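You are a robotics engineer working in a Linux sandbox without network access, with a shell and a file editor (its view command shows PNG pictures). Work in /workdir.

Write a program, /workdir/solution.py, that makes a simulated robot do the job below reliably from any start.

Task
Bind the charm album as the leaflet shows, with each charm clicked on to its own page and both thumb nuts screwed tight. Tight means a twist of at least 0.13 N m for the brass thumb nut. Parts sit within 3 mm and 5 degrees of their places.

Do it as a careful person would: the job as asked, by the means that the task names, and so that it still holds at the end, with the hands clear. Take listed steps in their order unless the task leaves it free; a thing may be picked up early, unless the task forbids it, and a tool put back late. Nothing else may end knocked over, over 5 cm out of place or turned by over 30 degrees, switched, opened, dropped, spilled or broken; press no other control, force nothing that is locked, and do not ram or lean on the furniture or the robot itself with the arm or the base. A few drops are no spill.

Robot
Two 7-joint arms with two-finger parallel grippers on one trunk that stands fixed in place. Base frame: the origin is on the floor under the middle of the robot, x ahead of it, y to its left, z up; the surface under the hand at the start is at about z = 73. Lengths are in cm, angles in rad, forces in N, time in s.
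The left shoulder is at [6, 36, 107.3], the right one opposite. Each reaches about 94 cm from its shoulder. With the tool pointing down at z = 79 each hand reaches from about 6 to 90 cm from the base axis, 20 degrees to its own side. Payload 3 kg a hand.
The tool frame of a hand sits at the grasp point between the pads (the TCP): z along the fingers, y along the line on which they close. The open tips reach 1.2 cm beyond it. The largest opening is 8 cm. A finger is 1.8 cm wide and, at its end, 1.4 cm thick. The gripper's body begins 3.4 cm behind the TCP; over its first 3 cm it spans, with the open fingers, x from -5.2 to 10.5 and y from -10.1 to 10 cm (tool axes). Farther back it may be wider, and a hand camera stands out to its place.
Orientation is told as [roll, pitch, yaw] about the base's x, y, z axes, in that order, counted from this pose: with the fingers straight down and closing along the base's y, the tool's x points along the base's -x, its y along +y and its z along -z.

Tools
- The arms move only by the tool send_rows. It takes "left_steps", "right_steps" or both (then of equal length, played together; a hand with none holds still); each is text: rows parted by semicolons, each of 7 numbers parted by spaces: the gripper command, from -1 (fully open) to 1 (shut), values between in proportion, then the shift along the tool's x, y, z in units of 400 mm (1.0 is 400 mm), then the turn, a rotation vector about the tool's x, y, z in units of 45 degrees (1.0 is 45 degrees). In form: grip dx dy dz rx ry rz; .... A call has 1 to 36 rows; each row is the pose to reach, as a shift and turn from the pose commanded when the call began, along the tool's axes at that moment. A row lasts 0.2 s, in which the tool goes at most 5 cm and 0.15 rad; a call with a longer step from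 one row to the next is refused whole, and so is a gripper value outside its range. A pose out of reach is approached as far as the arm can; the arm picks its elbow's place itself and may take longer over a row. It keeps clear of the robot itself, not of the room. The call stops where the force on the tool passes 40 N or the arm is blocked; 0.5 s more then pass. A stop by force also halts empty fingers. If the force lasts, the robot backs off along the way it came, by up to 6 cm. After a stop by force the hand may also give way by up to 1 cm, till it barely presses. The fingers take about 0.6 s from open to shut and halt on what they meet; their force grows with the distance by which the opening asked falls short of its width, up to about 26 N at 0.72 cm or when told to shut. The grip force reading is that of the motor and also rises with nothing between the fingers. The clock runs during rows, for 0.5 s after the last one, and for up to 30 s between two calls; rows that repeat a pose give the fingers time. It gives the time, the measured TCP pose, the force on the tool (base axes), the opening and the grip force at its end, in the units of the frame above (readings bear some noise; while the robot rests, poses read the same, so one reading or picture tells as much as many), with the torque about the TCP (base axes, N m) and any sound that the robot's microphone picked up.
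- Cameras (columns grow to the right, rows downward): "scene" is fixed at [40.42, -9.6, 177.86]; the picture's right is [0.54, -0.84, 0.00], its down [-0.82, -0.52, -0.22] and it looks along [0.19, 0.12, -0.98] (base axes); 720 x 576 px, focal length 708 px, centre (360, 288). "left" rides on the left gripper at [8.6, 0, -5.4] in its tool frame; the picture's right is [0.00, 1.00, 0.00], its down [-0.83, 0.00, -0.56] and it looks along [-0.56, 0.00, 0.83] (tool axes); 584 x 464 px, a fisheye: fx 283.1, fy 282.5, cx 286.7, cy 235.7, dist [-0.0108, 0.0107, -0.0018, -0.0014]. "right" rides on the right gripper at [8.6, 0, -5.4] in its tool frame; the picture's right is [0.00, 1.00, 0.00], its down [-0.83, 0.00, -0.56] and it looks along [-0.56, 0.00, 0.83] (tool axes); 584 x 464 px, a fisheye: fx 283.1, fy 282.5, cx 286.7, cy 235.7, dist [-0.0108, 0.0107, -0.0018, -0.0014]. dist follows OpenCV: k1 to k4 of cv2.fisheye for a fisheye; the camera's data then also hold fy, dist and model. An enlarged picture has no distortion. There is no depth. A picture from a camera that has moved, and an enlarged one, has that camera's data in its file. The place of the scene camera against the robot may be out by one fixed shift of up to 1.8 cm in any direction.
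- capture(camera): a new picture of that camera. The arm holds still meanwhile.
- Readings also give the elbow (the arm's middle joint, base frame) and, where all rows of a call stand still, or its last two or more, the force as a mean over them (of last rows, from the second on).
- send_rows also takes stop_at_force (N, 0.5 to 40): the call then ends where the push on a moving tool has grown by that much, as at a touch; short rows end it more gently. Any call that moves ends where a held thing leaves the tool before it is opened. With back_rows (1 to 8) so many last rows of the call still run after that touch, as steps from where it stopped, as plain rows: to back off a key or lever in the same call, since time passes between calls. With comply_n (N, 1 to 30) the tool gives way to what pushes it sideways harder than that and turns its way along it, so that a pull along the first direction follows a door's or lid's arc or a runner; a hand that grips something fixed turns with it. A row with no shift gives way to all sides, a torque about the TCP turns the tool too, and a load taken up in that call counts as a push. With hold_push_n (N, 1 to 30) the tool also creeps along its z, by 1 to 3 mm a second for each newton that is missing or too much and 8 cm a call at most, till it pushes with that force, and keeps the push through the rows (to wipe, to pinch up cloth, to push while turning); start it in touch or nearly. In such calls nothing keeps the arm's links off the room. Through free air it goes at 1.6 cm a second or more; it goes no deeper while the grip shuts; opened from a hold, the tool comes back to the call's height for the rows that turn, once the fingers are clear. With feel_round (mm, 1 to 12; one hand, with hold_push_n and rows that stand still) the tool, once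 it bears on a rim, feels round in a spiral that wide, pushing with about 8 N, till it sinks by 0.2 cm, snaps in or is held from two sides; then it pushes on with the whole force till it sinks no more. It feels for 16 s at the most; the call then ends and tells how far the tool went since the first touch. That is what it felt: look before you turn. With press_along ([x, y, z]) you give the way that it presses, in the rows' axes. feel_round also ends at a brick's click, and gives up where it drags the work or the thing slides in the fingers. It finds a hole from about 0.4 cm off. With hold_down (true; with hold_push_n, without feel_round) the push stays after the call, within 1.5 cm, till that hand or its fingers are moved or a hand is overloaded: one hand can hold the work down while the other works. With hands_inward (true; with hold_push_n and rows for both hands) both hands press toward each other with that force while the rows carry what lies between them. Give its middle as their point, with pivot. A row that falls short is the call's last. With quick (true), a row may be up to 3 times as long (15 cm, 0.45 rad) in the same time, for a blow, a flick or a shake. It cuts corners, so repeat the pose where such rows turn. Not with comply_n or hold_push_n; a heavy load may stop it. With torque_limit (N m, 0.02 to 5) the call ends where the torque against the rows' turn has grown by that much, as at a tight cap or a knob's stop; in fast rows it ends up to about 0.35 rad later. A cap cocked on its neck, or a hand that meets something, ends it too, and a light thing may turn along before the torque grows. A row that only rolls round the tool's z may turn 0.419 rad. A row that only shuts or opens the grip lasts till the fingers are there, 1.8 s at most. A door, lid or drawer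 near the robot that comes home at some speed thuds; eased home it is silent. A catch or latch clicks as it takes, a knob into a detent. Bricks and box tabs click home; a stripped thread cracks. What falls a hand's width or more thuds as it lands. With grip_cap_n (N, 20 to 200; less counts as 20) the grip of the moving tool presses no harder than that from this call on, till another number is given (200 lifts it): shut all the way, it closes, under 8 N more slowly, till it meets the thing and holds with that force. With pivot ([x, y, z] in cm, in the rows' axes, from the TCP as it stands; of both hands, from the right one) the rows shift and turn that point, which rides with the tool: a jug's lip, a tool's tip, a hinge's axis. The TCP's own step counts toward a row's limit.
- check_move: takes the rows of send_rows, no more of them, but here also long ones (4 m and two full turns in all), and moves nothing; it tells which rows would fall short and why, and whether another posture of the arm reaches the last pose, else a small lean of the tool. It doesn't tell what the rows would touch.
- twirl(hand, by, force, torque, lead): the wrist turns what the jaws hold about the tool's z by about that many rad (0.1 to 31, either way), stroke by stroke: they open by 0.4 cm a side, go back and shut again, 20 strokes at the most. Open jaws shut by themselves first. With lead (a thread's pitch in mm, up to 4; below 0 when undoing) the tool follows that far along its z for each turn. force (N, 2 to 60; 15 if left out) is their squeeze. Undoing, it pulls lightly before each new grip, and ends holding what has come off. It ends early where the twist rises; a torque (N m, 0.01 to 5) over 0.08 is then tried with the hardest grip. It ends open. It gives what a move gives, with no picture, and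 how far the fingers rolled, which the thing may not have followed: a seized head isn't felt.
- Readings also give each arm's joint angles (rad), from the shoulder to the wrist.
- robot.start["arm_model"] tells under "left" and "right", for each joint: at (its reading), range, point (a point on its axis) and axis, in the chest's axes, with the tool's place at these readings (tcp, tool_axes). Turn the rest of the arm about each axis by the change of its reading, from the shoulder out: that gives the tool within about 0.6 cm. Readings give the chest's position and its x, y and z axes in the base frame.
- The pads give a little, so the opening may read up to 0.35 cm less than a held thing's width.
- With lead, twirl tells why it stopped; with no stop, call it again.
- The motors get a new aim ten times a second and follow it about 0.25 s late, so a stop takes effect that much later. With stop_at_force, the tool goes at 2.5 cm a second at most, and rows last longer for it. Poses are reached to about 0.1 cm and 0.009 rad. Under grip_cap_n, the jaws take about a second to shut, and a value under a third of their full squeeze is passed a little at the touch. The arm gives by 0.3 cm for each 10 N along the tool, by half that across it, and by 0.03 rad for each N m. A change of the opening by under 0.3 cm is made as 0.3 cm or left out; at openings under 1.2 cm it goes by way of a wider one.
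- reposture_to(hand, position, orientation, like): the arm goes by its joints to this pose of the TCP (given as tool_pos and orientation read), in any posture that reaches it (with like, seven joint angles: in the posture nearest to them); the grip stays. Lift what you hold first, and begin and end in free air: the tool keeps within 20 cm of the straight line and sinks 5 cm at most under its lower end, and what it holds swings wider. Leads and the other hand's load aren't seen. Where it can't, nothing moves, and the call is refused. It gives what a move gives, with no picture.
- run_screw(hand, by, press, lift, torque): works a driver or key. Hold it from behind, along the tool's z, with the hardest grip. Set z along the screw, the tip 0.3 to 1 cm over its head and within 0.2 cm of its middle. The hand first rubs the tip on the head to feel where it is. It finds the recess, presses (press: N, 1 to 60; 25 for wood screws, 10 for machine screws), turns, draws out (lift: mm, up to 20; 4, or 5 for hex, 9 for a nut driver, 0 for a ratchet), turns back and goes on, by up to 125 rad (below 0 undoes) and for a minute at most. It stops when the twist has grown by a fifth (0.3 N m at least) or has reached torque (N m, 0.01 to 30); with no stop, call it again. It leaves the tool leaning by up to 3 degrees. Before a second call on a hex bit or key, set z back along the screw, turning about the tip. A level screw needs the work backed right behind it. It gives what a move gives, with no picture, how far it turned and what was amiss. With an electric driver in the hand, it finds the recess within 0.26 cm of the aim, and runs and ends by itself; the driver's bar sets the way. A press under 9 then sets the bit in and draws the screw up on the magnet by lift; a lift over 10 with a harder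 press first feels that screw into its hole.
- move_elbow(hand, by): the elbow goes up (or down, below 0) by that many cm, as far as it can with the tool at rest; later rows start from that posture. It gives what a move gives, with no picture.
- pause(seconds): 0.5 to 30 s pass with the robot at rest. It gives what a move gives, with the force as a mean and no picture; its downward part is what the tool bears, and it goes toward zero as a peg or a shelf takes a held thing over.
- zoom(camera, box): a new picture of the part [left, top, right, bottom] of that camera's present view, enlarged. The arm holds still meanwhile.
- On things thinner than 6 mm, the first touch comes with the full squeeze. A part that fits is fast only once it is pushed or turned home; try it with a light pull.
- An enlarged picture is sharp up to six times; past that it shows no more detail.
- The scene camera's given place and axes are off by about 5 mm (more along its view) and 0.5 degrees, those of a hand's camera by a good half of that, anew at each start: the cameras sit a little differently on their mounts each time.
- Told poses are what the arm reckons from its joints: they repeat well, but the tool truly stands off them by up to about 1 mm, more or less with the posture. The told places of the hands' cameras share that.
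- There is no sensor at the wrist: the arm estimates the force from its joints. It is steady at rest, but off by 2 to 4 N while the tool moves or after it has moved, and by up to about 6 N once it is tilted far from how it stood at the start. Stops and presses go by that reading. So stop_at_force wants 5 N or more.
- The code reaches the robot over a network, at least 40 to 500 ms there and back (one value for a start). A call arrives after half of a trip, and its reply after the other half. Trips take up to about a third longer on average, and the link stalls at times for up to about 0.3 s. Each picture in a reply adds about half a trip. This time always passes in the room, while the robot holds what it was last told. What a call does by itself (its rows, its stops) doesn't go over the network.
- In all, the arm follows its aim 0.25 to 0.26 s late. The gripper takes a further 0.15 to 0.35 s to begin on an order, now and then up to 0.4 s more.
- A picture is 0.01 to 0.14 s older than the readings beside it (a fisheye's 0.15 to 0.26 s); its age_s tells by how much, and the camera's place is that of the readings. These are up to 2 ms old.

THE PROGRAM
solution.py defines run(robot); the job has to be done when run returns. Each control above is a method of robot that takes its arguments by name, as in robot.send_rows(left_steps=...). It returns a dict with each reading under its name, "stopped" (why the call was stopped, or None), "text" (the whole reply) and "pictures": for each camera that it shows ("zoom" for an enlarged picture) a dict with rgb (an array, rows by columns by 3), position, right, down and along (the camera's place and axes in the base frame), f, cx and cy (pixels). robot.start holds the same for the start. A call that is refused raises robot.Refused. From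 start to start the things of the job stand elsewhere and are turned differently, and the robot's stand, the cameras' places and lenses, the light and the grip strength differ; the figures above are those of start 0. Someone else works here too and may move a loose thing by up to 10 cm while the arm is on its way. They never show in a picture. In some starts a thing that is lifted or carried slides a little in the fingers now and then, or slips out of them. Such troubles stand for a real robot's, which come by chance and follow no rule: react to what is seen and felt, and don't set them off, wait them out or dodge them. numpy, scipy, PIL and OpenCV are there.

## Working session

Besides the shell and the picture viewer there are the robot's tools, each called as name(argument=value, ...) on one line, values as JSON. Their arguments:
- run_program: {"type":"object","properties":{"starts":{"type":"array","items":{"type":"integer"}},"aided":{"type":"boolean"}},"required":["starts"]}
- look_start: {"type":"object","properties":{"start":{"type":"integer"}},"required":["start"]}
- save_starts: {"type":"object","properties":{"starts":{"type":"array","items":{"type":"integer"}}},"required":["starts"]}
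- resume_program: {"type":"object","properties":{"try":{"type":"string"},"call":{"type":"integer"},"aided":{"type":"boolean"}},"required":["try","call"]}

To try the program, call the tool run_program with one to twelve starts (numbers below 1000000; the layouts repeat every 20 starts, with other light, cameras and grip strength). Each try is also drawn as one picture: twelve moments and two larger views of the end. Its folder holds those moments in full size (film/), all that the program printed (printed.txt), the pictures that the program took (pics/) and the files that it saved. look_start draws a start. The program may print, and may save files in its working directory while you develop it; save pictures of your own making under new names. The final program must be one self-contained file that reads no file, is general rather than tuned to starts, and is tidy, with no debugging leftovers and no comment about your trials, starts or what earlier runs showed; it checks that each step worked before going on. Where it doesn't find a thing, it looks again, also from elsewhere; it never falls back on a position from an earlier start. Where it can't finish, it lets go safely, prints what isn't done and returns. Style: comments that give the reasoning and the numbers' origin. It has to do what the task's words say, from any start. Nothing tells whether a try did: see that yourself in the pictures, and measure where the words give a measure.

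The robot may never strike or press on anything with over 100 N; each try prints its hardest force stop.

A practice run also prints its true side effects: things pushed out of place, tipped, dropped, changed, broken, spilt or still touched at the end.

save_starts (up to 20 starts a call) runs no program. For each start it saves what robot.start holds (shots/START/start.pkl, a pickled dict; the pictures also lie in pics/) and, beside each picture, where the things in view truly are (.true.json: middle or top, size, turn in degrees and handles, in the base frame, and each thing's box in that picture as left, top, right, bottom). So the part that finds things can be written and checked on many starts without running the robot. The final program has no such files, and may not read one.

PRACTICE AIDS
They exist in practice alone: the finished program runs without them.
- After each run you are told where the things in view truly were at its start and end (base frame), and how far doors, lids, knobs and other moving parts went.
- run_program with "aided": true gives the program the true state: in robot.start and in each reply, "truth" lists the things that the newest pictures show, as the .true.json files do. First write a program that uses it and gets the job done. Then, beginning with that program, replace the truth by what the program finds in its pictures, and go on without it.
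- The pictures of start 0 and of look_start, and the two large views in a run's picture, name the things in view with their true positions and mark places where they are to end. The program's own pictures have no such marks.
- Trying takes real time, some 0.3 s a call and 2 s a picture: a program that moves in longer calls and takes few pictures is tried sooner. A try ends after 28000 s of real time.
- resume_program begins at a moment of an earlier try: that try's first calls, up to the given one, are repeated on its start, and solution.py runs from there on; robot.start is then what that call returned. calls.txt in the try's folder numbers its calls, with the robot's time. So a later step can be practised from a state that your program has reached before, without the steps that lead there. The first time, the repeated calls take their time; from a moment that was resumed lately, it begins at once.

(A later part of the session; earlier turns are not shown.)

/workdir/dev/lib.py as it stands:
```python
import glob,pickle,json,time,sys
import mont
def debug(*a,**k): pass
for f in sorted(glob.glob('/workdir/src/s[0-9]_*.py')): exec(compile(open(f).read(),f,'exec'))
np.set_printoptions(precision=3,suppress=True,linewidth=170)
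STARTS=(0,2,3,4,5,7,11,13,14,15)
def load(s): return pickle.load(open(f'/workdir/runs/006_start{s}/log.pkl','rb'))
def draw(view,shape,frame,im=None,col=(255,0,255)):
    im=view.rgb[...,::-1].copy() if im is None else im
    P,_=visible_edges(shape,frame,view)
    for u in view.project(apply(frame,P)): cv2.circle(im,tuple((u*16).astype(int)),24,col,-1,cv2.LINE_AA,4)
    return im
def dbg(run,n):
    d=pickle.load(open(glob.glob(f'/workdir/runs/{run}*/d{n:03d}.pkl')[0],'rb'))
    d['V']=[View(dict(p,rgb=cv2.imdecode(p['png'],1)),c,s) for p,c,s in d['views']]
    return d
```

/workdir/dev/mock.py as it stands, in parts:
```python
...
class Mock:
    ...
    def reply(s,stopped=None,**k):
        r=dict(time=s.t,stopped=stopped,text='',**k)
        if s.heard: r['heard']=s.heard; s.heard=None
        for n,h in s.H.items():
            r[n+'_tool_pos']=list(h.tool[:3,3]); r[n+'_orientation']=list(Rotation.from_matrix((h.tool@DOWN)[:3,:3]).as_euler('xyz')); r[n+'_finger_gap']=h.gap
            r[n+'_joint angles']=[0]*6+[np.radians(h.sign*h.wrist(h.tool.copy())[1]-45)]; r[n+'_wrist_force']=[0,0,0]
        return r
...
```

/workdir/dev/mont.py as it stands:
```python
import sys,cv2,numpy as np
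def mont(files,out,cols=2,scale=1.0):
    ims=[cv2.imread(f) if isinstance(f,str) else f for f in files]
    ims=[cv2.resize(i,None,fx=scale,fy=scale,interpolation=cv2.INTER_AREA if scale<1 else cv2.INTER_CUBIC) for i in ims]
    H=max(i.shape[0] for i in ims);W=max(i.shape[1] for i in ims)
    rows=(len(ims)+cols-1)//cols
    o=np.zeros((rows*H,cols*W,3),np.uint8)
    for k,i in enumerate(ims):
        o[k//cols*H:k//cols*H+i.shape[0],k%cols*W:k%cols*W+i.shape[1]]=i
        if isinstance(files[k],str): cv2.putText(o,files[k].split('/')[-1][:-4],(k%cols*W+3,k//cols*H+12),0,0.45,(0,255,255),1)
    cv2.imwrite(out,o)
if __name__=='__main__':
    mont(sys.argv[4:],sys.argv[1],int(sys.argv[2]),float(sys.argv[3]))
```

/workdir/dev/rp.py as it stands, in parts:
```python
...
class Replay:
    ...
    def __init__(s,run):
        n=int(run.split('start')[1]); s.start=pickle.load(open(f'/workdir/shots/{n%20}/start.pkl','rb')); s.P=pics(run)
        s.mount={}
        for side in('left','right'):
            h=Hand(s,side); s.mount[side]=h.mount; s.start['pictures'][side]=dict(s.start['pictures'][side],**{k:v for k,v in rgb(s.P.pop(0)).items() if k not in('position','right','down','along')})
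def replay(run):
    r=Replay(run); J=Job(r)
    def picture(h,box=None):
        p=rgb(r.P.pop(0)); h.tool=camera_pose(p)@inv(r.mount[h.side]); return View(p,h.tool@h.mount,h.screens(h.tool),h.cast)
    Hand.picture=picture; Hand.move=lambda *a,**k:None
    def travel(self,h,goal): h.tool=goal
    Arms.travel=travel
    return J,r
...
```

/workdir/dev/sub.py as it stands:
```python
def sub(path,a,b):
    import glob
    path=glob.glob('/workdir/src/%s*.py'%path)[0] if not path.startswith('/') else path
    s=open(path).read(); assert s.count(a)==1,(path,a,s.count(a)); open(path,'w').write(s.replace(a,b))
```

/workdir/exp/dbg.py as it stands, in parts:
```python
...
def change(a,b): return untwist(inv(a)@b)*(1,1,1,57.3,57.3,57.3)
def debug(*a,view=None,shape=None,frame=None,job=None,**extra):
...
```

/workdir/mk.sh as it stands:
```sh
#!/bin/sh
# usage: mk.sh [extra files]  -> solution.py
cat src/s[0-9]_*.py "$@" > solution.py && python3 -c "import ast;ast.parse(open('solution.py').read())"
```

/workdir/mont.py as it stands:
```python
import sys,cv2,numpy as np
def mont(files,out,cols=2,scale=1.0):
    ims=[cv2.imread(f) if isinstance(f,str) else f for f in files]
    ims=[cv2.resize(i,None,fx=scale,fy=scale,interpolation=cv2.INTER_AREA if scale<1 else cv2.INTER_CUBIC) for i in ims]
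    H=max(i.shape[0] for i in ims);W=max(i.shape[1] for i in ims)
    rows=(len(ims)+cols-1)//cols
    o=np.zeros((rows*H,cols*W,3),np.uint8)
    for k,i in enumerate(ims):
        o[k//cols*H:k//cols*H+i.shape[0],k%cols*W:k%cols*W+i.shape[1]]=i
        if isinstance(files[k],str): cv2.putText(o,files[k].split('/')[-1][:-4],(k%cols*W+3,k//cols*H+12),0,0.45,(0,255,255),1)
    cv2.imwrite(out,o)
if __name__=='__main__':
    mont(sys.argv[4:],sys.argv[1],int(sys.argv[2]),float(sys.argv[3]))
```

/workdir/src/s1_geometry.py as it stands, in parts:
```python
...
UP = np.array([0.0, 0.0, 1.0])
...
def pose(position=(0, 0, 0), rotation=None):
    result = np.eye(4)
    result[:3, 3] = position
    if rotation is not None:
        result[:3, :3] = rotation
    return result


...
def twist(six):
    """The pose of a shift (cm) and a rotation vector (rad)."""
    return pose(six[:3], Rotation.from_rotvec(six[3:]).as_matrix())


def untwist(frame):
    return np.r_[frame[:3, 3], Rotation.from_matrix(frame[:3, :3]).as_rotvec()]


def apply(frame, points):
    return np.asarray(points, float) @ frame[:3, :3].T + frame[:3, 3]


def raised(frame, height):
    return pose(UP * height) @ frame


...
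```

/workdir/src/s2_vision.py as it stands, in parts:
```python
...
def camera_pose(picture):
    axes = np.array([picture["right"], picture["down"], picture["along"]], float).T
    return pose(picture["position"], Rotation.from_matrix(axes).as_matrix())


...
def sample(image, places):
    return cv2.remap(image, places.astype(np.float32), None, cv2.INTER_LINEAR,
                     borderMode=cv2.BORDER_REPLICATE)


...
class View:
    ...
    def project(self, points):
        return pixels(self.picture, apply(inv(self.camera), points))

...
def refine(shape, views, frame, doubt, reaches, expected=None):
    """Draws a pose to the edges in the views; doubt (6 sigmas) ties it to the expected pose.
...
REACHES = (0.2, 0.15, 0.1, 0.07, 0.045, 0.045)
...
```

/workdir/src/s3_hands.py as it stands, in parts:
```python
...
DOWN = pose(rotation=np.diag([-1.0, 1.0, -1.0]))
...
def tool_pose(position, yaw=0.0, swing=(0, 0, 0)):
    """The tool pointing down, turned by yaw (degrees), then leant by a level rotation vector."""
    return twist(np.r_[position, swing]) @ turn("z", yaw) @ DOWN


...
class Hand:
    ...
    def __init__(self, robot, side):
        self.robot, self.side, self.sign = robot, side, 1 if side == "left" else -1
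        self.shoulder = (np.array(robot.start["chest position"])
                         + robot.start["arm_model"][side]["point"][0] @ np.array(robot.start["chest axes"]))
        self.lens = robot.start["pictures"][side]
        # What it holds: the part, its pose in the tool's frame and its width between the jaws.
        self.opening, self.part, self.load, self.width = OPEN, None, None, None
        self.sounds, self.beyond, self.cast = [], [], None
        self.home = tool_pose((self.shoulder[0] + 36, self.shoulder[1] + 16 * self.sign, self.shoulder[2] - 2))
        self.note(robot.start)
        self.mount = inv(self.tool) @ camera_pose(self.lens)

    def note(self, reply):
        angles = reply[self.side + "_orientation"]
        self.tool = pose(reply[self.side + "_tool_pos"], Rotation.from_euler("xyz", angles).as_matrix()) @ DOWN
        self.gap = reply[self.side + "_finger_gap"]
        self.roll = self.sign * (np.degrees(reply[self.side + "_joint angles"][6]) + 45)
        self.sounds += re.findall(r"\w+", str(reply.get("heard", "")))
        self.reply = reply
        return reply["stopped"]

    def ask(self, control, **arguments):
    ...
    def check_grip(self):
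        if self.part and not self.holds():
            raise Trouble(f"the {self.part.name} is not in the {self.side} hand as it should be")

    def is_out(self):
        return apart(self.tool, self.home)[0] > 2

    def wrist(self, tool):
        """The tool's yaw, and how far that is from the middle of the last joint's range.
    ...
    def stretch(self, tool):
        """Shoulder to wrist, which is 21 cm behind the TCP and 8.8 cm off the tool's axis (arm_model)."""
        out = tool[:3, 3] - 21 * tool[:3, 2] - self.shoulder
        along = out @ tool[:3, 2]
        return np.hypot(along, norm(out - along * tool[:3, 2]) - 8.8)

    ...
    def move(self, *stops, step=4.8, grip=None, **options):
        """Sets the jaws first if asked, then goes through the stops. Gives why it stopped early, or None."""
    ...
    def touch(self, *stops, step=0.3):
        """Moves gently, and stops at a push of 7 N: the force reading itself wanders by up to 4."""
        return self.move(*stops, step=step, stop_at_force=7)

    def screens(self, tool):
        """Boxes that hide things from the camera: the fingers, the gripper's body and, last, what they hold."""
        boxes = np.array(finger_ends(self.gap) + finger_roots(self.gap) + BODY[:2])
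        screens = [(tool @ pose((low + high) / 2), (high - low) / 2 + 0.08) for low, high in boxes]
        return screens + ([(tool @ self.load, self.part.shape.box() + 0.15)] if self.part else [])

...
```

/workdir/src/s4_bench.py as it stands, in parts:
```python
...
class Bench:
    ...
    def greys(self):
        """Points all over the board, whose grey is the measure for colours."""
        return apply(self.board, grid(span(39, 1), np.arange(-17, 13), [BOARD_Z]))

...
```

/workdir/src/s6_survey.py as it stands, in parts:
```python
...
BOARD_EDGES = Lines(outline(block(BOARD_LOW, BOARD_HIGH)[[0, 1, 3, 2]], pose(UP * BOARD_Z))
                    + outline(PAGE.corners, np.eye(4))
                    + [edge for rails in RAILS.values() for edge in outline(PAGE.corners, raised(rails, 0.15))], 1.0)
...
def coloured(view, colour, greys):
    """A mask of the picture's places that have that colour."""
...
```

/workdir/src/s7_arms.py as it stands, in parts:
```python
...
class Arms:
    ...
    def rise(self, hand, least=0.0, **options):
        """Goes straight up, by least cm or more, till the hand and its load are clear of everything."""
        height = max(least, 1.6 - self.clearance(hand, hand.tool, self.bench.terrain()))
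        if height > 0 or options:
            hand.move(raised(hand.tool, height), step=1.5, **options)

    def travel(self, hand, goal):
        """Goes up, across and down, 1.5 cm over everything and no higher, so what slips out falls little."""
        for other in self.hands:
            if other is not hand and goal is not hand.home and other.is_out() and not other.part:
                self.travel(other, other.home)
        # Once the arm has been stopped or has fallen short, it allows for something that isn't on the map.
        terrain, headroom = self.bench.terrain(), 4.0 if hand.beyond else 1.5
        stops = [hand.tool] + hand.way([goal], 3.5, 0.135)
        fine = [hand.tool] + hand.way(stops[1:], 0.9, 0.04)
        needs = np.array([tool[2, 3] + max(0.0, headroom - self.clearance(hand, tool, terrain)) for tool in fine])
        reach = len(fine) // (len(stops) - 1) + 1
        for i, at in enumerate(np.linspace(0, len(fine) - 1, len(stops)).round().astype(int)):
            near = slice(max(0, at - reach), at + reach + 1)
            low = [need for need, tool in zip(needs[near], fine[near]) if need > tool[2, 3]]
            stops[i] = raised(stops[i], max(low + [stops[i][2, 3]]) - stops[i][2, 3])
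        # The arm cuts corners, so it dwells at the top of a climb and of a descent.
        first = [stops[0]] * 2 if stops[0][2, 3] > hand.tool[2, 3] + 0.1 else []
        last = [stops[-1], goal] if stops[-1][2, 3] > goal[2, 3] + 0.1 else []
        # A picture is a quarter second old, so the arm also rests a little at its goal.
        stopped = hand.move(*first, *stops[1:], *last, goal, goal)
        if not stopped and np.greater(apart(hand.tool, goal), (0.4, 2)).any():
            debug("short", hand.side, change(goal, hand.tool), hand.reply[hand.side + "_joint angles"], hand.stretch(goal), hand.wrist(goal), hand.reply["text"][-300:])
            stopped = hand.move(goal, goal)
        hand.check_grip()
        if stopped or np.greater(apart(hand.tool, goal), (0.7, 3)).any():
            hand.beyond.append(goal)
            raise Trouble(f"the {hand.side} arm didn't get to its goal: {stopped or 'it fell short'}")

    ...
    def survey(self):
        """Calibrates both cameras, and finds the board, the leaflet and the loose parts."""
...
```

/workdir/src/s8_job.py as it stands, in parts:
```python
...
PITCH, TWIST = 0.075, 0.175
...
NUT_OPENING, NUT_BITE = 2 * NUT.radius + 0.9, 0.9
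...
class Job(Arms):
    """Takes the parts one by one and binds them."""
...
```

View /workdir/v/a.png

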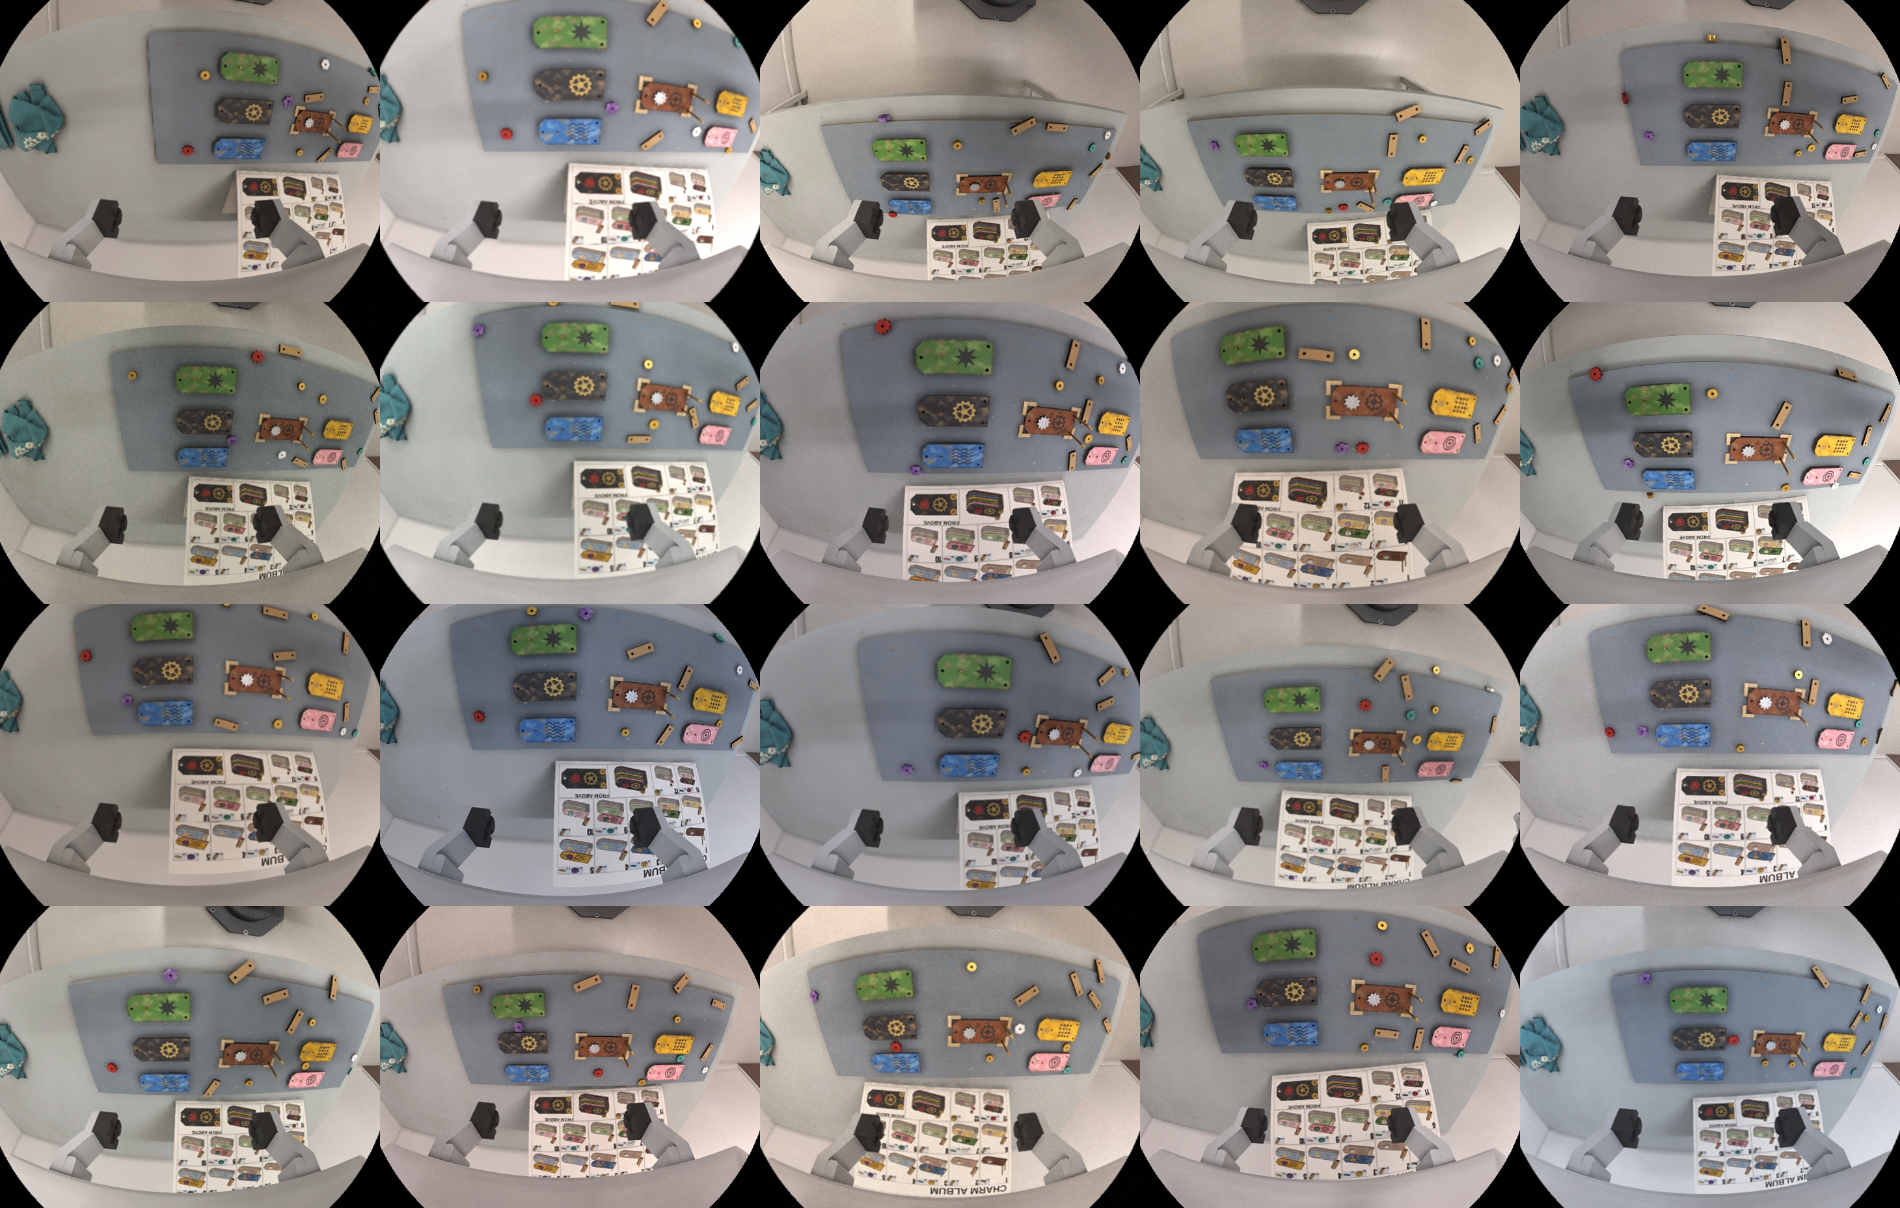

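```bash
cd /workdir/dev && cat sub.py && python3 - <<'E'
from sub import sub
sub('s3','''        self.home = tool_pose((self.shoulder[0] + 36, self.shoulder[1] + 16 * self.sign, self.shoulder[2] - 2))
''','''        # Out at its own side and low enough for the upper arm to lean ahead; upright, it lets the elbow swing round.
        self.home = tool_pose(self.shoulder + (50, 24 * self.sign, -16))
''')
sub('s3','''        self.gap = reply[self.side + "_finger_gap"]
        self.roll = self.sign * (np.degrees(reply[self.side + "_joint angles"][6]) + 45)
''','''        self.gap, self.joints = reply[self.side + "_finger_gap"], reply[self.side + "_joint angles"]
        self.roll = self.sign * (np.degrees(self.joints[6]) + 45)
''')
sub('s3','''    def screens(self, tool):
''','''    def unwind(self):
        """Brings the elbow back upright: move by move it drifts aside, till the first joint is at its stop."""
        if abs(self.joints[2]) > 0.5:
            angles = Rotation.from_matrix((self.tool @ DOWN)[:3, :3]).as_euler("xyz")
            with suppress(Trouble):
                self.note(self.ask("reposture_to", hand=self.side, position=list(self.tool[:3, 3]),
                                   orientation=list(angles), like=[0, 0.3, 0, 2.2, 0, 0.7, 0]))
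            debug("unwound", self.side, self.joints)

    def screens(self, tool):
''')
sub('s7','''            if other is not hand and goal is not hand.home and other.is_out() and not other.part:
                self.travel(other, other.home)
''','''            # An arm whose first joint has swung past 1.7 of its 2.9 rad goes home too, to unwind there.
            due = abs(hand.joints[0]) > 1.7 if other is hand else other.is_out() and not other.part
            if due and goal is not hand.home:
                self.travel(other, other.home)
''')
sub('s7','''            debug("short", hand.side, change(goal, hand.tool), hand.reply[hand.side + "_joint angles"], hand.stretch(goal), hand.wrist(goal), hand.reply["text"][-300:])
            stopped = hand.move(goal, goal)
        hand.check_grip()
''','''            debug("short", hand.side, change(goal, hand.tool), hand.joints, hand.stretch(goal), hand.wrist(goal))
            stopped = hand.move(goal, goal)
        if goal is hand.home and not stopped:
            hand.unwind()
        hand.check_grip()
''')
E
time python3 rp.py 018_start213
```

```text
def sub(path,a,b):
    import glob
    path=glob.glob('/workdir/src/%s*.py'%path)[0] if not path.startswith('/') else path
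    s=open(path).read(); assert s.count(a)==1,(path,a,s.count(a)); open(path,'w').write(s.replace(a,b))
calibrated left 1.0 0.99 [59.603  2.02  75.179] [ 0.112 -0.112 -0.232 -0.002  0.005  0.   ]
calibrated right 1.0 1.0 [ 50.101 -38.022  75.2  ] [-0.386 -0.244  0.14   0.003  0.007 -0.001]
board [ 61.235 -17.87   74.74 ] -90.1 True
found gold ring 1.24 [-10.467  -1.631  -0.2  ] 0.0 1.0 True
found thumb nut 1.22 [-13.556 -10.241  -0.05 ] 0.0 1.0 True
found thumb nut 1.22 [-12.353 -19.804  -1.15 ] 0.0 1.0 True
found purple flower 1.18 [29.582  6.806 -0.2  ] 0.0 1.0 True
found white hexagon 1.12 [-32.389 -18.757  -1.1  ] 89.83 0.0 False
found teal sun 1.21 [-7.156 -8.113 -0.2  ] 0.0 1.0 True
found red cog 1.25 [ 4.114 -9.807 -0.2  ] 0.0 1.0 True
found spine strip 1.24 [-38.963  -8.217  -0.2  ] 0.0 1.0 True
found spine strip 1.19 [-3.792  9.539 -0.2  ] 0.0 1.0 True
found spine strip 1.17 [ -4.956 -14.601  -0.2  ] 0.0 1.0 True
found spine strip 1.16 [  0.645 -18.027  -0.244] 19.22 0.94 False
found spine strip 0.92 [-32.368  14.696  -0.738] 52.97 0.6 False
board in one view 0.8 [ 0.049 -0.038 -0.225  1.168  0.065 -0.082] 0.234
      yellow page 0.82 [59.668  2.058 75.19 ]
      pink page 0.67 [69.16   2.029 75.19 ]
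board in one view 0.79 [ 0.113 -0.118 -0.22   1.184 -0.076 -0.201] 0.237
      yellow page 0.82 [59.642  2.052 75.19 ]
      pink page 0.66 [69.125  2.002 75.19 ]
board in one view 0.81 [-0.024 -0.148  0.263  0.443  0.497  0.256] 0.187
      blue page 0.73 [ 69.189 -37.867  75.19 ]
      green page 0.83 [ 50.154 -37.855  75.19 ]
      black page 0.87 [ 59.685 -37.859  75.19 ]
board in one view 0.78 [ 0.021  0.024  0.329  0.098  0.547 -0.003] 0.204
      blue page 0.79 [ 69.316 -37.846  75.19 ]
      green page 0.9 [ 50.239 -37.886  75.19 ]
      black page 0.91 [ 59.823 -37.827  75.19 ]
real	0m11.325s
user	0m11.441s
sys	0m0.365s
```

```bash
cd /workdir && cut -c1-200 runs/018_start213/printed.txt | head -60; ls runs/018_start213 runs/018_start213/pics | head -150 | tr '\n' ' '
```

```text
  23      calibrated left 1.0 1.0 [59.61  1.96 75.25] [ 0.07 -0.19 -0.33 -0.01  0.   -0.  ]
  46      calibrated right 1.0 0.99 [ 50.04 -37.9   75.18] [-0.34 -0.28  0.07  0.    0.01 -0.  ]
  46      board [ 61.29 -17.81  74.77] -90.09 True
  46      found thumb nut 1.22 [-13.36 -10.18  -0.05] 0.0 1.0 True
  46      found thumb nut 1.11 [-12.12 -19.77  -1.15] 0.0 1.0 True
  46      found gold ring 1.01 [-10.3   -1.86   0.38] 10.17 0.98 False
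  46      found purple flower 1.26 [29.49  6.7  -0.2 ] 0.0 1.0 True
  46      found white hexagon 1.01 [-32.43 -18.8   -1.09] 85.38 0.08 False
  46      found red cog 1.01 [ 4.03 -9.93 -0.2 ] 0.0 1.0 True
  46      found spine strip 1.24 [-38.75  -8.19  -0.2 ] 0.0 1.0 True
  46      found teal sun 1.14 [-30.9   13.29   1.  ] 53.54 0.59 False
  46      found spine strip 1.05 [ -4.82 -14.75   0.39] 3.48 1.0 False
  46      found spine strip 1.02 [  0.65 -18.16  -0.12] 20.43 0.94 False
  46      found spine strip 0.98 [-3.61  9.68 -0.2 ] 0.0 1.0 True
  86      found spine strip 0.79 [-32.42  13.13   1.13] 30.09 0.87 False
  95 d001 inspected gold ring 0.74 0.98 0.0
 102 d002 inspected white hexagon 0.89 0.8 89.22
 109 d003 inspected teal sun 0.54 0.99 73.1
 114 d004 sight white hexagon 0.82 [-0.02 -0.    0.04]
 114      grasp white hexagon left 16.97 2.7 0.7 [ 2.66 78.64] 19.15 [-0.2  0.   0.6] [0. 0. 0.]
 120 d005 held white hexagon 0.93 [-0.24 -0.    0.46] [-0.12  0.07  0.01  0.11  0.25  1.93] 2.44
 120      lay down white hexagon [-18.   -9.5  -0.2] 31.05
Trying again: retake.
 140 d006 inspected white hexagon 1.0 0.97 0.0
 151 d007 sight white hexagon 0.9 [-0.1   0.13 -0.02]
 151      grasp white hexagon right 2.4 2.34 0.7 [ 60.99 -22.  ] 0.01 [-0.   -0.    0.95] [0. 0. 0.]
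 157 d008 held white hexagon 0.83 [-0.1  -0.02  1.01] [ 0.07  0.08 -0.06  0.15  0.21  0.53] 2.11
 162 d009 held white hexagon 0.9 [-0.16 -0.02  1.06] [ 0.03  0.05 -0.04  0.2  -0.28 -0.5 ] 2.11
 172 d010 meet [-0.02  0.02 -0.    0.09 -0.08  0.31] 2.7
 175      met 2.44 [3.6 0.5 3.4] True
 177 d011 held white hexagon 1.0 [0.   0.   1.11] [ 0.04  0.02  0.12 -0.03  0.54 -0.  ] 2.44
 177      flipped white hexagon 1.0
 177      lay down white hexagon [-2.  -8.  -0.2] 0.51
 208 d012 seek white hexagon
 208      found white hexagon 0.92 [-2.33 -8.15 -0.2 ] 0.0 -1.0 True
 216 d013 inspected white hexagon 0.93 0.97 0.0
 216      face white hexagon -1.0
 216      nut at [51.13 -4.44 74.72]
 226 d014 sight thumb nut 0.93 [-0.18 -0.01  0.  ]
 226      grasp thumb nut left 2.2 1.76 0.7 [-92.51  -5.52] 0.0 [-0.   0.   0.9] [0. 0. 0.]
 233 d015 held thumb nut 1.0 [0.07 0.01 0.89] [ 0.01  0.07  0.01 -0.68 -0.14 -0.  ] 1.71
 235      short left [ 8.97 -7.16  3.05 -0.15 -0.5   1.69] [ 2.85 -1.68 -1.59  1.7  -1.69  1.57 -0.19] 68.18 [-90.09  -1.08] ht_gripper_force: 0.1
right_joint angles: [-2.538, 0.752, 2.22, 2.534, -0.623, 1.203, 0.091]
right_elbow: [-5.01, -51.61, 133.8]
left joints allow a turn about the tool's z of: [3.316, -2.269]
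chest position: [0.01, -0.01, 107.3]
chest axes: [[1.0, 0.0, 0.0], [0.0, 1.0, 0.0001], [0.0, -0.0001, 1.0]]
Trying again: the left arm didn't get to its goal: it fell short.
 241      short left [  7.14  -6.89  -0.15  -0.03  -0.46 -13.19] [ 2.86 -1.61 -1.58  1.7  -1.61  1.57 -0.19] 66.29 [-105.09  -15.05] 4.12
right_gripper_force: 0.2
right_joint angles: [-2.538, 0.752, 2.22, 2.534, -0.623, 1.203, 0.091]
right_elbow: [-5.1, -51.59, 133.79]
left joints allow a turn about the tool's z of: [3.316, -2.269]
chest position: [0.01, -0.0, 107.3]
chest axes: [[1.0, 0.0, 0.0], [0.0, 1.0, 0.0], [0.0, 0.0, 1.0]]
Trying again: the left arm didn't get to its goal: it fell short.
Giving up: the left arm didn't get to its goal: it fell short.
 246      lay down thumb nut [-10.    -8.    -0.05] 0.69
Not done: blue page, yellow page, green page, pink page, black page, thumb nut, thumb nut, gold ring, purple flower, white hexagon, teal sun, red cog, spine strip, spine strip, spine strip, spine stri
runs/018_start213: calls.txt d001.pkl d001_inspected.jpg d002.pkl d002_inspected.jpg d003.pkl d003_inspected.jpg d004.pkl d004_sight.jpg d005.pkl d005_held.jpg d006.pkl d006_inspected.jpg d007.pkl d007_sight.jpg d008.pkl d008_held.jpg d009.pkl d009_held.jpg d010.pkl d010_meet.jpg d011.pkl d011_held.jpg d012.pkl d012_seek.jpg d013.pkl d013_inspected.jpg d014.pkl d014_sight.jpg d015.pkl d015_held.jpg film film.png pics printed.txt solution.py  runs/018_start213/pics: 000_left.json 000_left.png 000_right.json 000_right.png 000_scene.json 000_scene.png 003_left.json 003_left.png 004_right.json 004_right.png 008_zoom.json 008_zoom.png 011_zoom.json 011_zoom.png 013_zoom.json 013_zoom.png 016_zoom.json 016_zoom.png 018_zoom.json 018_zoom.png 019_zoom.json 019_zoom.png 020_zoom.json 020_zoom.png 024_zoom.json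 024_zoom.png 027_zoom.json 027_zoom.png 029_zoom.json 029_zoom.png 032_zoom.json 032_zoom.png 034_zoom.json 034_zoom.png 035_zoom.json 035_zoom.png 036_zoom.json 036_zoom.png 039_zoom.json 039_zoom.png 041_zoom.json 041_zoom.png 044_zoom.json 044_zoom.png 046_zoom.json 046_zoom.png 050_zoom.json 050_zoom.png 053_zoom.json 053_zoom.png 055_zoom.json 055_zoom.png 058_zoom.json 058_zoom.png 060_zoom.json 060_zoom.png 063_zoom.json 063_zoom.png 065_zoom.json 065_zoom.png 068_zoom.json 068_zoom.png 073_zoom.json 073_zoom.png 082_zoom.json 082_zoom.png 084_zoom.json 084_zoom.png 088_zoom.json 088_zoom.png 093_zoom.json 093_zoom.png 095_zoom.json 095_zoom.png 101_zoom.json 101_zoom.png 104_zoom.json 104_zoom.png 112_zoom.json 112_zoom.png 116_zoom.json 116_zoom.png 118_zoom.json 118_zoom.png 120_zoom.json 120_zoom.png 124_zoom.json 124_zoom.png 129_zoom.json 129_zoom.png 
```

save_starts(starts=[213,207,100,102,104,113])

```text
shots/213: start.pkl, pics/000_scene.true.json, pics/000_right.true.json, pics/000_left.true.json
shots/207: start.pkl, pics/000_scene.true.json, pics/000_right.true.json, pics/000_left.true.json
shots/100: start.pkl, pics/000_scene.true.json, pics/000_right.true.json, pics/000_left.true.json
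shots/102: start.pkl, pics/000_scene.true.json, pics/000_right.true.json, pics/000_left.true.json
shots/104: start.pkl, pics/000_scene.true.json, pics/000_right.true.json, pics/000_left.true.json
shots/113: start.pkl, pics/000_scene.true.json, pics/000_right.true.json, pics/000_left.true.json
```

```bash
cd /workdir/dev && sed -i "s#shots/{n%20}/start.pkl','rb')); s.P#shots/{n}/start.pkl','rb')); s.P#" rp.py && ls ../shots && time python3 rp.py 018_start213
```

```text
0
1
10
100
102
104
11
113
12
13
14
15
16
17
18
19
2
207
213
3
4
5
6
7
8
9
calibrated left 1.0 0.98 [59.512  1.991 75.246] [ 0.09  -0.156 -0.337 -0.002  0.005 -0.   ]
calibrated right 1.0 1.0 [ 50.024 -37.926  75.232] [-0.29  -0.292  0.071  0.003  0.007 -0.001]
board [ 61.037 -17.854  74.789] -89.89 True
found thumb nut 1.23 [-13.539 -10.074  -0.05 ] 0.0 1.0 True
found thumb nut 1.22 [-12.371 -19.643  -1.15 ] 0.0 1.0 True
found gold ring 1.0 [-10.578  -1.434  -0.2  ] 0.0 1.0 True
found purple flower 1.19 [29.522  6.813 -0.2  ] 0.0 1.0 True
found white hexagon 1.14 [-32.387 -18.523  -1.1  ] 89.88 0.0 False
found teal sun 1.18 [-7.126 -7.998  0.156] 3.35 1.0 False
found red cog 1.17 [ 4.046 -9.709 -0.2  ] 0.0 1.0 True
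found spine strip 1.24 [-38.944  -7.957  -0.2  ] 0.0 1.0 True
found spine strip 1.17 [ -5.001 -14.458  -0.2  ] 0.0 1.0 True
found spine strip 1.11 [  0.576 -17.874   0.012] 20.01 0.94 False
found spine strip 0.99 [-3.644  9.752 -0.2  ] 0.0 1.0 True
found spine strip 0.95 [-32.405  14.946  -0.707] 52.89 0.6 False
board in one view 0.78 [ 0.13  -0.056  0.062  0.74  -0.105 -0.358] 0.234
      yellow page 0.83 [59.587  2.025 75.239]
      pink page 0.67 [69.083  1.999 75.239]
board in one view 0.7 [ 0.091 -0.017 -0.091  0.895  0.578  0.091] 0.237
      yellow page 0.85 [59.562  2.011 75.239]
      pink page 0.68 [69.051  1.963 75.239]
board in one view 0.82 [-0.108 -0.026  0.246  0.446  0.491  0.043] 0.187
      blue page 0.73 [ 69.104 -37.764  75.239]
      green page 0.83 [ 50.077 -37.754  75.239]
      black page 0.87 [ 59.602 -37.758  75.239]
board in one view 0.79 [-0.059  0.144  0.307  0.14   0.547 -0.212] 0.204
      blue page 0.77 [ 69.23  -37.756  75.239]
      green page 0.89 [ 50.161 -37.798  75.239]
      black page 0.9 [ 59.738 -37.738  75.239]
real	0m11.861s
user	0m11.941s
sys	0m0.427s
```

```bash
cd /workdir/dev && python3 - <<'E'
from lib import *
for run,N in (('018_start213',15),('018_start207',22)):
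  for n in range(1,N+1):
    try: d=dbg(run,n)
    except Exception: continue
    for v in d['V']:
        print(run,n,d['args'][0],untwist(inv(camera_pose(v.picture))@v.camera)*(1,1,1,57.3,57.3,57.3),v.picture.get('age_s'))
print(v.picture)
E
cat ../runs/018_start213/pics/008_zoom.json; head -30 ../runs/018_start213/calls.txt | cut -c1-200
```

```text
018_start213 1 inspected [ 0.053 -0.197 -0.297 -0.341  0.313 -0.231] 0.24
018_start213 1 inspected [ 0.063 -0.141 -0.308 -0.329  0.27  -0.233] 0.236
018_start213 2 inspected [ 0.075 -0.172 -0.317 -0.284  0.278 -0.259] 0.24
018_start213 2 inspected [ 0.062 -0.177 -0.315 -0.338  0.307 -0.244] 0.26
018_start213 3 inspected [ 0.053 -0.174 -0.297 -0.336  0.302 -0.273] 0.238
018_start213 3 inspected [ 0.064 -0.174 -0.29  -0.376  0.323 -0.253] 0.239
018_start213 4 sight [ 0.065 -0.117 -0.32  -0.288  0.259 -0.288] 0.262
018_start213 5 held [ 0.065 -0.134 -0.307 -0.369  0.314 -0.281] 0.26
018_start213 6 inspected [ 0.033 -0.147 -0.3   -0.351  0.318 -0.324] 0.235
018_start213 6 inspected [ 0.051 -0.133 -0.302 -0.317  0.342 -0.271] 0.259
018_start213 7 sight [-0.29  -0.193  0.164  0.303  0.538 -0.279] 0.2
018_start213 8 held [-0.304 -0.185  0.145  0.299  0.54  -0.307] 0.205
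018_start213 9 held [-0.26  -0.279  0.311  0.29   0.624 -0.353] 0.211
018_start213 10 meet [ 0.088 -0.182 -0.297 -0.274  0.316 -0.263] 0.245
018_start213 11 held [ 0.057 -0.176 -0.281 -0.269  0.226 -0.328] 0.235
018_start213 12 seek [ 0.024 -0.13  -0.296 -0.338  0.311 -0.336] 0.26
018_start213 12 seek [-0.32  -0.265  0.106  0.27   0.512 -0.212] 0.183
018_start213 13 inspected [-0.323 -0.247  0.115  0.287  0.574 -0.291] 0.194
018_start213 13 inspected [-0.359 -0.263  0.101  0.234  0.563 -0.156] 0.199
018_start213 14 sight [ 0.018 -0.123 -0.255 -0.328  0.338 -0.236] 0.23
018_start213 15 held [ 0.027 -0.103 -0.276 -0.307  0.308 -0.262] 0.241
018_start207 1 sight [-0.1   -0.101  0.268 -0.311 -0.019  0.112] 0.182
018_start207 2 held [-0.087 -0.137  0.232 -0.354 -0.142  0.074] 0.195
018_start207 3 held [-0.069 -0.176  0.251 -0.308 -0.175  0.028] 0.197
018_start207 4 meet [ 0.14  -0.145  0.013  0.239  0.441 -0.14 ] 0.196
018_start207 5 held [ 0.126 -0.139  0.005  0.236  0.439 -0.133] 0.218
018_start207 6 seek [ 0.008 -0.05  -0.029  0.308  0.376 -0.129] 0.22
018_start207 6 seek [ 0.028 -0.041 -0.023  0.309  0.387 -0.132] 0.227
018_start207 7 inspected [ 0.058 -0.064 -0.026  0.313  0.38  -0.134] 0.223
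018_start207 7 inspected [ 0.038 -0.039 -0.052  0.28   0.368 -0.133] 0.209
018_start207 8 sight [-0.131 -0.142  0.24  -0.373 -0.075  0.117] 0.198
018_start207 9 held [-0.114 -0.128  0.241 -0.318 -0.021  0.04 ] 0.193
018_start207 10 held [-0.083 -0.181  0.276 -0.371 -0.082  0.07 ] 0.188
018_start207 11 meet [ 0.135 -0.157 -0.007  0.261  0.45  -0.131] 0.221
018_start207 12 held [ 0.128 -0.198 -0.011  0.275  0.446 -0.124] 0.211
018_start207 13 seek [ 0.03  -0.051 -0.033  0.282  0.319 -0.079] 0.227
018_start207 13 seek [ 0.019 -0.048  0.009  0.236  0.376 -0.068] 0.2
018_start207 14 inspected [ 0.04  -0.041 -0.04   0.303  0.369 -0.13 ] 0.226
018_start207 14 inspected [ 0.04  -0.052 -0.024  0.29   0.369 -0.13 ] 0.211
018_start207 15 sight [-0.12  -0.108  0.245 -0.389 -0.082  0.132] 0.194
018_start207 16 held [-0.092 -0.122  0.262 -0.313 -0.075  0.172] 0.196
018_start207 17 held [-0.086 -0.193  0.227 -0.305 -0.148  0.04 ] 0.183
018_start207 18 meet [ 0.154 -0.175 -0.003  0.199  0.463 -0.073] 0.225
018_start207 19 held [ 0.14  -0.181 -0.019  0.199  0.469 -0.071] 0.205
018_start207 20 seek [ 0.052 -0.09  -0.024  0.234  0.339 -0.106] 0.226
018_start207 20 seek [ 0.052 -0.066 -0.007  0.243  0.345 -0.097] 0.219
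018_start207 21 inspected [ 0.042 -0.054 -0.023  0.235  0.34  -0.099] 0.201
018_start207 21 inspected [ 0.062 -0.06  -0.051  0.243  0.344 -0.111] 0.207
{'position': array([ 46.81, -10.88,  85.48]), 'right': array([-0.001,  1.   ,  0.001]), 'down': array([0.826, 0.   , 0.563]), 'along': array([ 0.563,  0.001, -0.826]), 'f': 522.8, 'cx': 3.0, 'cy': 727.5, 'age_s': 0.207, 'rgb': array([[[172, 175, 173],
        [169, 172, 170],
        [168, 171, 169],
        ...,
        [176, 179, 177],
        [176, 179, 177],
        [177, 180, 178]],

       [[176, 179, 177],
        [173, 176, 174],
        [171, 174, 172],
        ...,
        [177, 180, 178],
        [177, 180, 178],
        [178, 181, 179]],

       [[174, 177, 175],
        [171, 174, 172],
        [170, 173, 171],
        ...,
        [177, 178, 176],
        [177, 178, 176],
        [176, 177, 175]],

       ...,

       [[126, 134, 141],
        [127, 135, 142],
        [128, 136, 143],
        ...,
        [139, 147, 154],
        [138, 146, 153],
        [140, 148, 155]],

       [[124, 132, 139],
        [126, 134, 141],
        [128, 136, 143],
        ...,
        [139, 147, 154],
        [137, 145, 152],
        [138, 146, 153]],

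       [[123, 131, 138],
        [124, 132, 139],
        [127, 135, 142],
        ...,
        [142, 150, 157],
        [140, 148, 155],
        [141, 149, 156]]], shape=(584, 584, 3), dtype=uint8), 'png': array([255, 216, 255, ..., 169, 255, 217], shape=(90268,), dtype=uint8)}
{"position": [46.7, -7.02, 112.39], "right": [-0.0038, 1.0, 0.0018], "down": [0.8277, 0.0022, 0.5611], "along": [0.5611, 0.0036, -0.8277], "f": 389.9, "cx": 291.0, "cy": 504.5, "age_s": 0.234}1 1.8 s send_rows
2 3.6 s send_rows
3 3.9 s capture
4 4.5 s capture
5 8.1 s send_rows
6 11.4 s send_rows
7 11.8 s zoom
8 14.9 s send_rows
9 15.3 s zoom
10 18.5 s send_rows
11 18.9 s zoom
12 21.1 s send_rows
13 21.6 s zoom
14 23.9 s send_rows
15 24.2 s zoom
16 24.7 s zoom
17 25.2 s zoom
18 30.7 s send_rows
19 33.8 s send_rows
20 34.2 s zoom
21 37.2 s send_rows
22 37.6 s zoom
23 40.9 s send_rows
24 41.2 s zoom
25 43.5 s send_rows
26 43.8 s zoom
27 46.1 s send_rows
28 46.4 s zoom
29 46.9 s zoom
30 47.4 s zoom
```

```bash
cd /workdir/dev && python3 - <<'E'
from sub import sub
sub('s6','''    masks = [np.max([coloured(view, colour, bench.greys()) for colour in part.colours], 0) for view in views]

    def fill(frame):
        face = apply(frame, shape.solid * (0.75, 0.75, 0.5))
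        return np.mean([sample(mask, view.project(face)[None]).mean() for mask, view in zip(masks, views)])
''','''    masks = [[coloured(view, colour, bench.greys()) for colour in part.colours] for view in views]

    def fill(frame, colours=None):
        face = apply(frame, shape.solid * (0.75, 0.75, 0.5))
        return np.mean([np.max([sample(mask, view.project(face)[None]) for mask in some[:colours]], 0)
                        for some, view in zip(masks, views)])
''')
sub('s6','''        if not borne or share > flat_share + 0.05:
''','''        # A charm on edge also fits a strip's end, so what shows of it as bare wood counts against it.
        share -= 0.3 * (fill(frame) - fill(frame, 1))
        if not borne or share > flat_share + 0.05:
''')
sub('s6','''def fit_leaflet(views, board):''','''def align(view, board):
    """Shifts an overview's camera till the board is where it should be: from there, 0.3 degrees make 0.2 cm."""
    frame, share = refine(BOARD_EDGES, [view], board, np.array([0.3, 0.3, 1e-3, 1e-4, 1e-4, 0.005]), (0.4, 0.3) + REACHES)
    if share > 0.4:
        view.camera = board @ inv(frame) @ view.camera


def fit_leaflet(views, board):''')
sub('s6','''    fits = []
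    for colour in dict.fromkeys(''','''    for view in views:
        align(view, bench.board)
    fits = []
    for colour in dict.fromkeys(''')
E
cat >> rp.py <<'E'
E
cat > rp2.py <<'E'
from rp import *
import sys
def go(run,err,al):
    J,r=replay(run); fb=lib.fit_board; rng=np.random.default_rng(3)
    def f(V,b):
        for v in V: v.camera=v.camera@twist(np.r_[rng.normal(0,.03,3),rng.normal(0,err/57.3,3)])
        return fb(V,b)
    lib.fit_board=f; fp=lib.find_parts; A=lib.align
    if not al: lib.align=lambda v,b:None
    def g(b,V,h=None): fp(b,V,h); raise StopIteration
    lib.find_parts=g
    try: J.survey()
    except StopIteration: pass
    lib.fit_board=fb; lib.find_parts=fp; lib.align=A
for al in(0,1): print('align',al); go(sys.argv[1],float(sys.argv[2]),al)
E
time python3 rp2.py 018_start213 0.25
```

```text
align 0
calibrated left 1.0 0.98 [59.512  1.991 75.246] [ 0.09  -0.156 -0.337 -0.002  0.005 -0.   ]
calibrated right 1.0 1.0 [ 50.024 -37.926  75.232] [-0.29  -0.292  0.071  0.003  0.007 -0.001]
board [ 61.073 -17.657  74.789] -89.94 True
found white hexagon 1.14 [-32.083 -19.175  -1.09 ] 89.05 0.02 False
found teal sun 1.17 [-6.912 -8.033  0.295] 6.3 0.99 False
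found red cog 1.15 [ 4.231 -9.757  0.196] 1.55 1.0 False
found spine strip 1.24 [-38.677  -8.614  -0.2  ] 0.0 1.0 True
found spine strip 1.17 [ -4.834 -14.496  -0.2  ] 0.0 1.0 True
found gold ring 1.17 [-10.171  -1.681   0.391] 0.18 1.0 False
found spine strip 1.16 [  0.768 -17.889   0.037] 20.52 0.94 False
found spine strip 1.1 [-3.578  9.334  0.46 ] 3.54 1.0 False
found spine strip 1.03 [-31.955  13.609  -0.264] 54.29 0.58 False
found purple flower 0.98 [29.563  6.786 -0.2  ] 0.0 1.0 True
found thumb nut 0.88 [-13.382  -9.971  -0.574] 8.71 0.99 False
found thumb nut 0.81 [-12.141 -19.701  -1.15 ] 9.08 0.99 False
align 1
calibrated left 1.0 0.98 [59.512  1.991 75.246] [ 0.09  -0.156 -0.337 -0.002  0.005 -0.   ]
calibrated right 1.0 1.0 [ 50.024 -37.926  75.232] [-0.29  -0.292  0.071  0.003  0.007 -0.001]
board [ 61.073 -17.657  74.789] -89.94 True
found purple flower 1.26 [29.65   6.716 -0.2  ] 0.0 1.0 True
found white hexagon 1.14 [-32.098 -18.945  -0.825] 88.99 0.02 False
found teal sun 1.13 [-6.911 -8.078  0.236] 6.72 0.99 False
found red cog 1.25 [ 4.264 -9.801 -0.2  ] 0.0 1.0 True
found spine strip 1.24 [-38.664  -8.409  -0.2  ] 0.0 1.0 True
found spine strip 1.17 [  0.781 -17.971  -0.111] 20.62 0.94 False
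found spine strip 1.16 [ -4.816 -14.562  -0.2  ] 0.0 1.0 True
found spine strip 0.98 [-3.439  9.657 -0.2  ] 0.0 1.0 True
found spine strip 0.93 [-32.064  12.742   1.185] 54.39 0.58 False
found gold ring 0.92 [-10.291  -1.973  -0.2  ] 0.0 1.0 True
found thumb nut 0.88 [-12.233 -19.741  -0.551] 23.27 0.92 False
found thumb nut 0.87 [-13.378  -9.968  -0.542] 10.38 0.98 False
real	0m35.577s
user	0m37.093s
sys	0m0.580s
```

```bash
cd /workdir && cat > exp/tq.py <<'E'

_rd=Job.run_down; _cnt=[0]
def _run_down(self,hand,nut,tight):
    ok=_rd(self,hand,nut,tight); _cnt[0]+=1
    if ok and _cnt[0]==2 and int(abs(hand.robot.start['left_tool_pos'][0])*100)>0:
        for tq in (0.13,0.175,0.22,0.27,0.33,0.4,0.5,0.7):
            tool=pose(nut.frame[:3,3]+UP*NUT_BITE,hand.tool[:3,:3]); hand.opening=NUT_OPENING; hand.move(raised(tool,1.0)); hand.touch(tool)
            hand.sounds.clear(); st=hand.note(hand.ask("twirl",hand=hand.side,by=1.5,force=15,torque=tq,lead=10*PITCH))
            debug('escalate',tq,st,hand.reply['fingers rolled'],hand.reply['strokes'],hand.sounds,hand.reply[hand.side+'_moment']); print(hand.reply['text'][:330].replace('\n',' | '))
            if 'crack' in str(hand.sounds): break
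        self.rise(hand,grip=NUT_OPENING)
    return ok
Job.run_down=_run_down
E
cd dev && time python3 mock.py 13 | tail -5
```

```text
Trying again: the white hexagon has to be taken anew to go on the album.
The album is bound and both nuts are tight.
== start 13 seed 0 robot time 944 calls 244 cpu 72 unbound [] []
real	1m12.086s
user	1m12.229s
sys	0m0.815s
```

```bash
cd /workdir && ./mk.sh exp/dbg.py exp/tq.py && cd dev && (nohup nice -n 19 sh -c 'for s in 1 2 3; do python3 mock.py 0 5 11 16 seed=$s slip=0.004 slide=0.01 tele=1; done' > /tmp/fuzz1.txt 2>&1 &)
```

```text
(no output)
```

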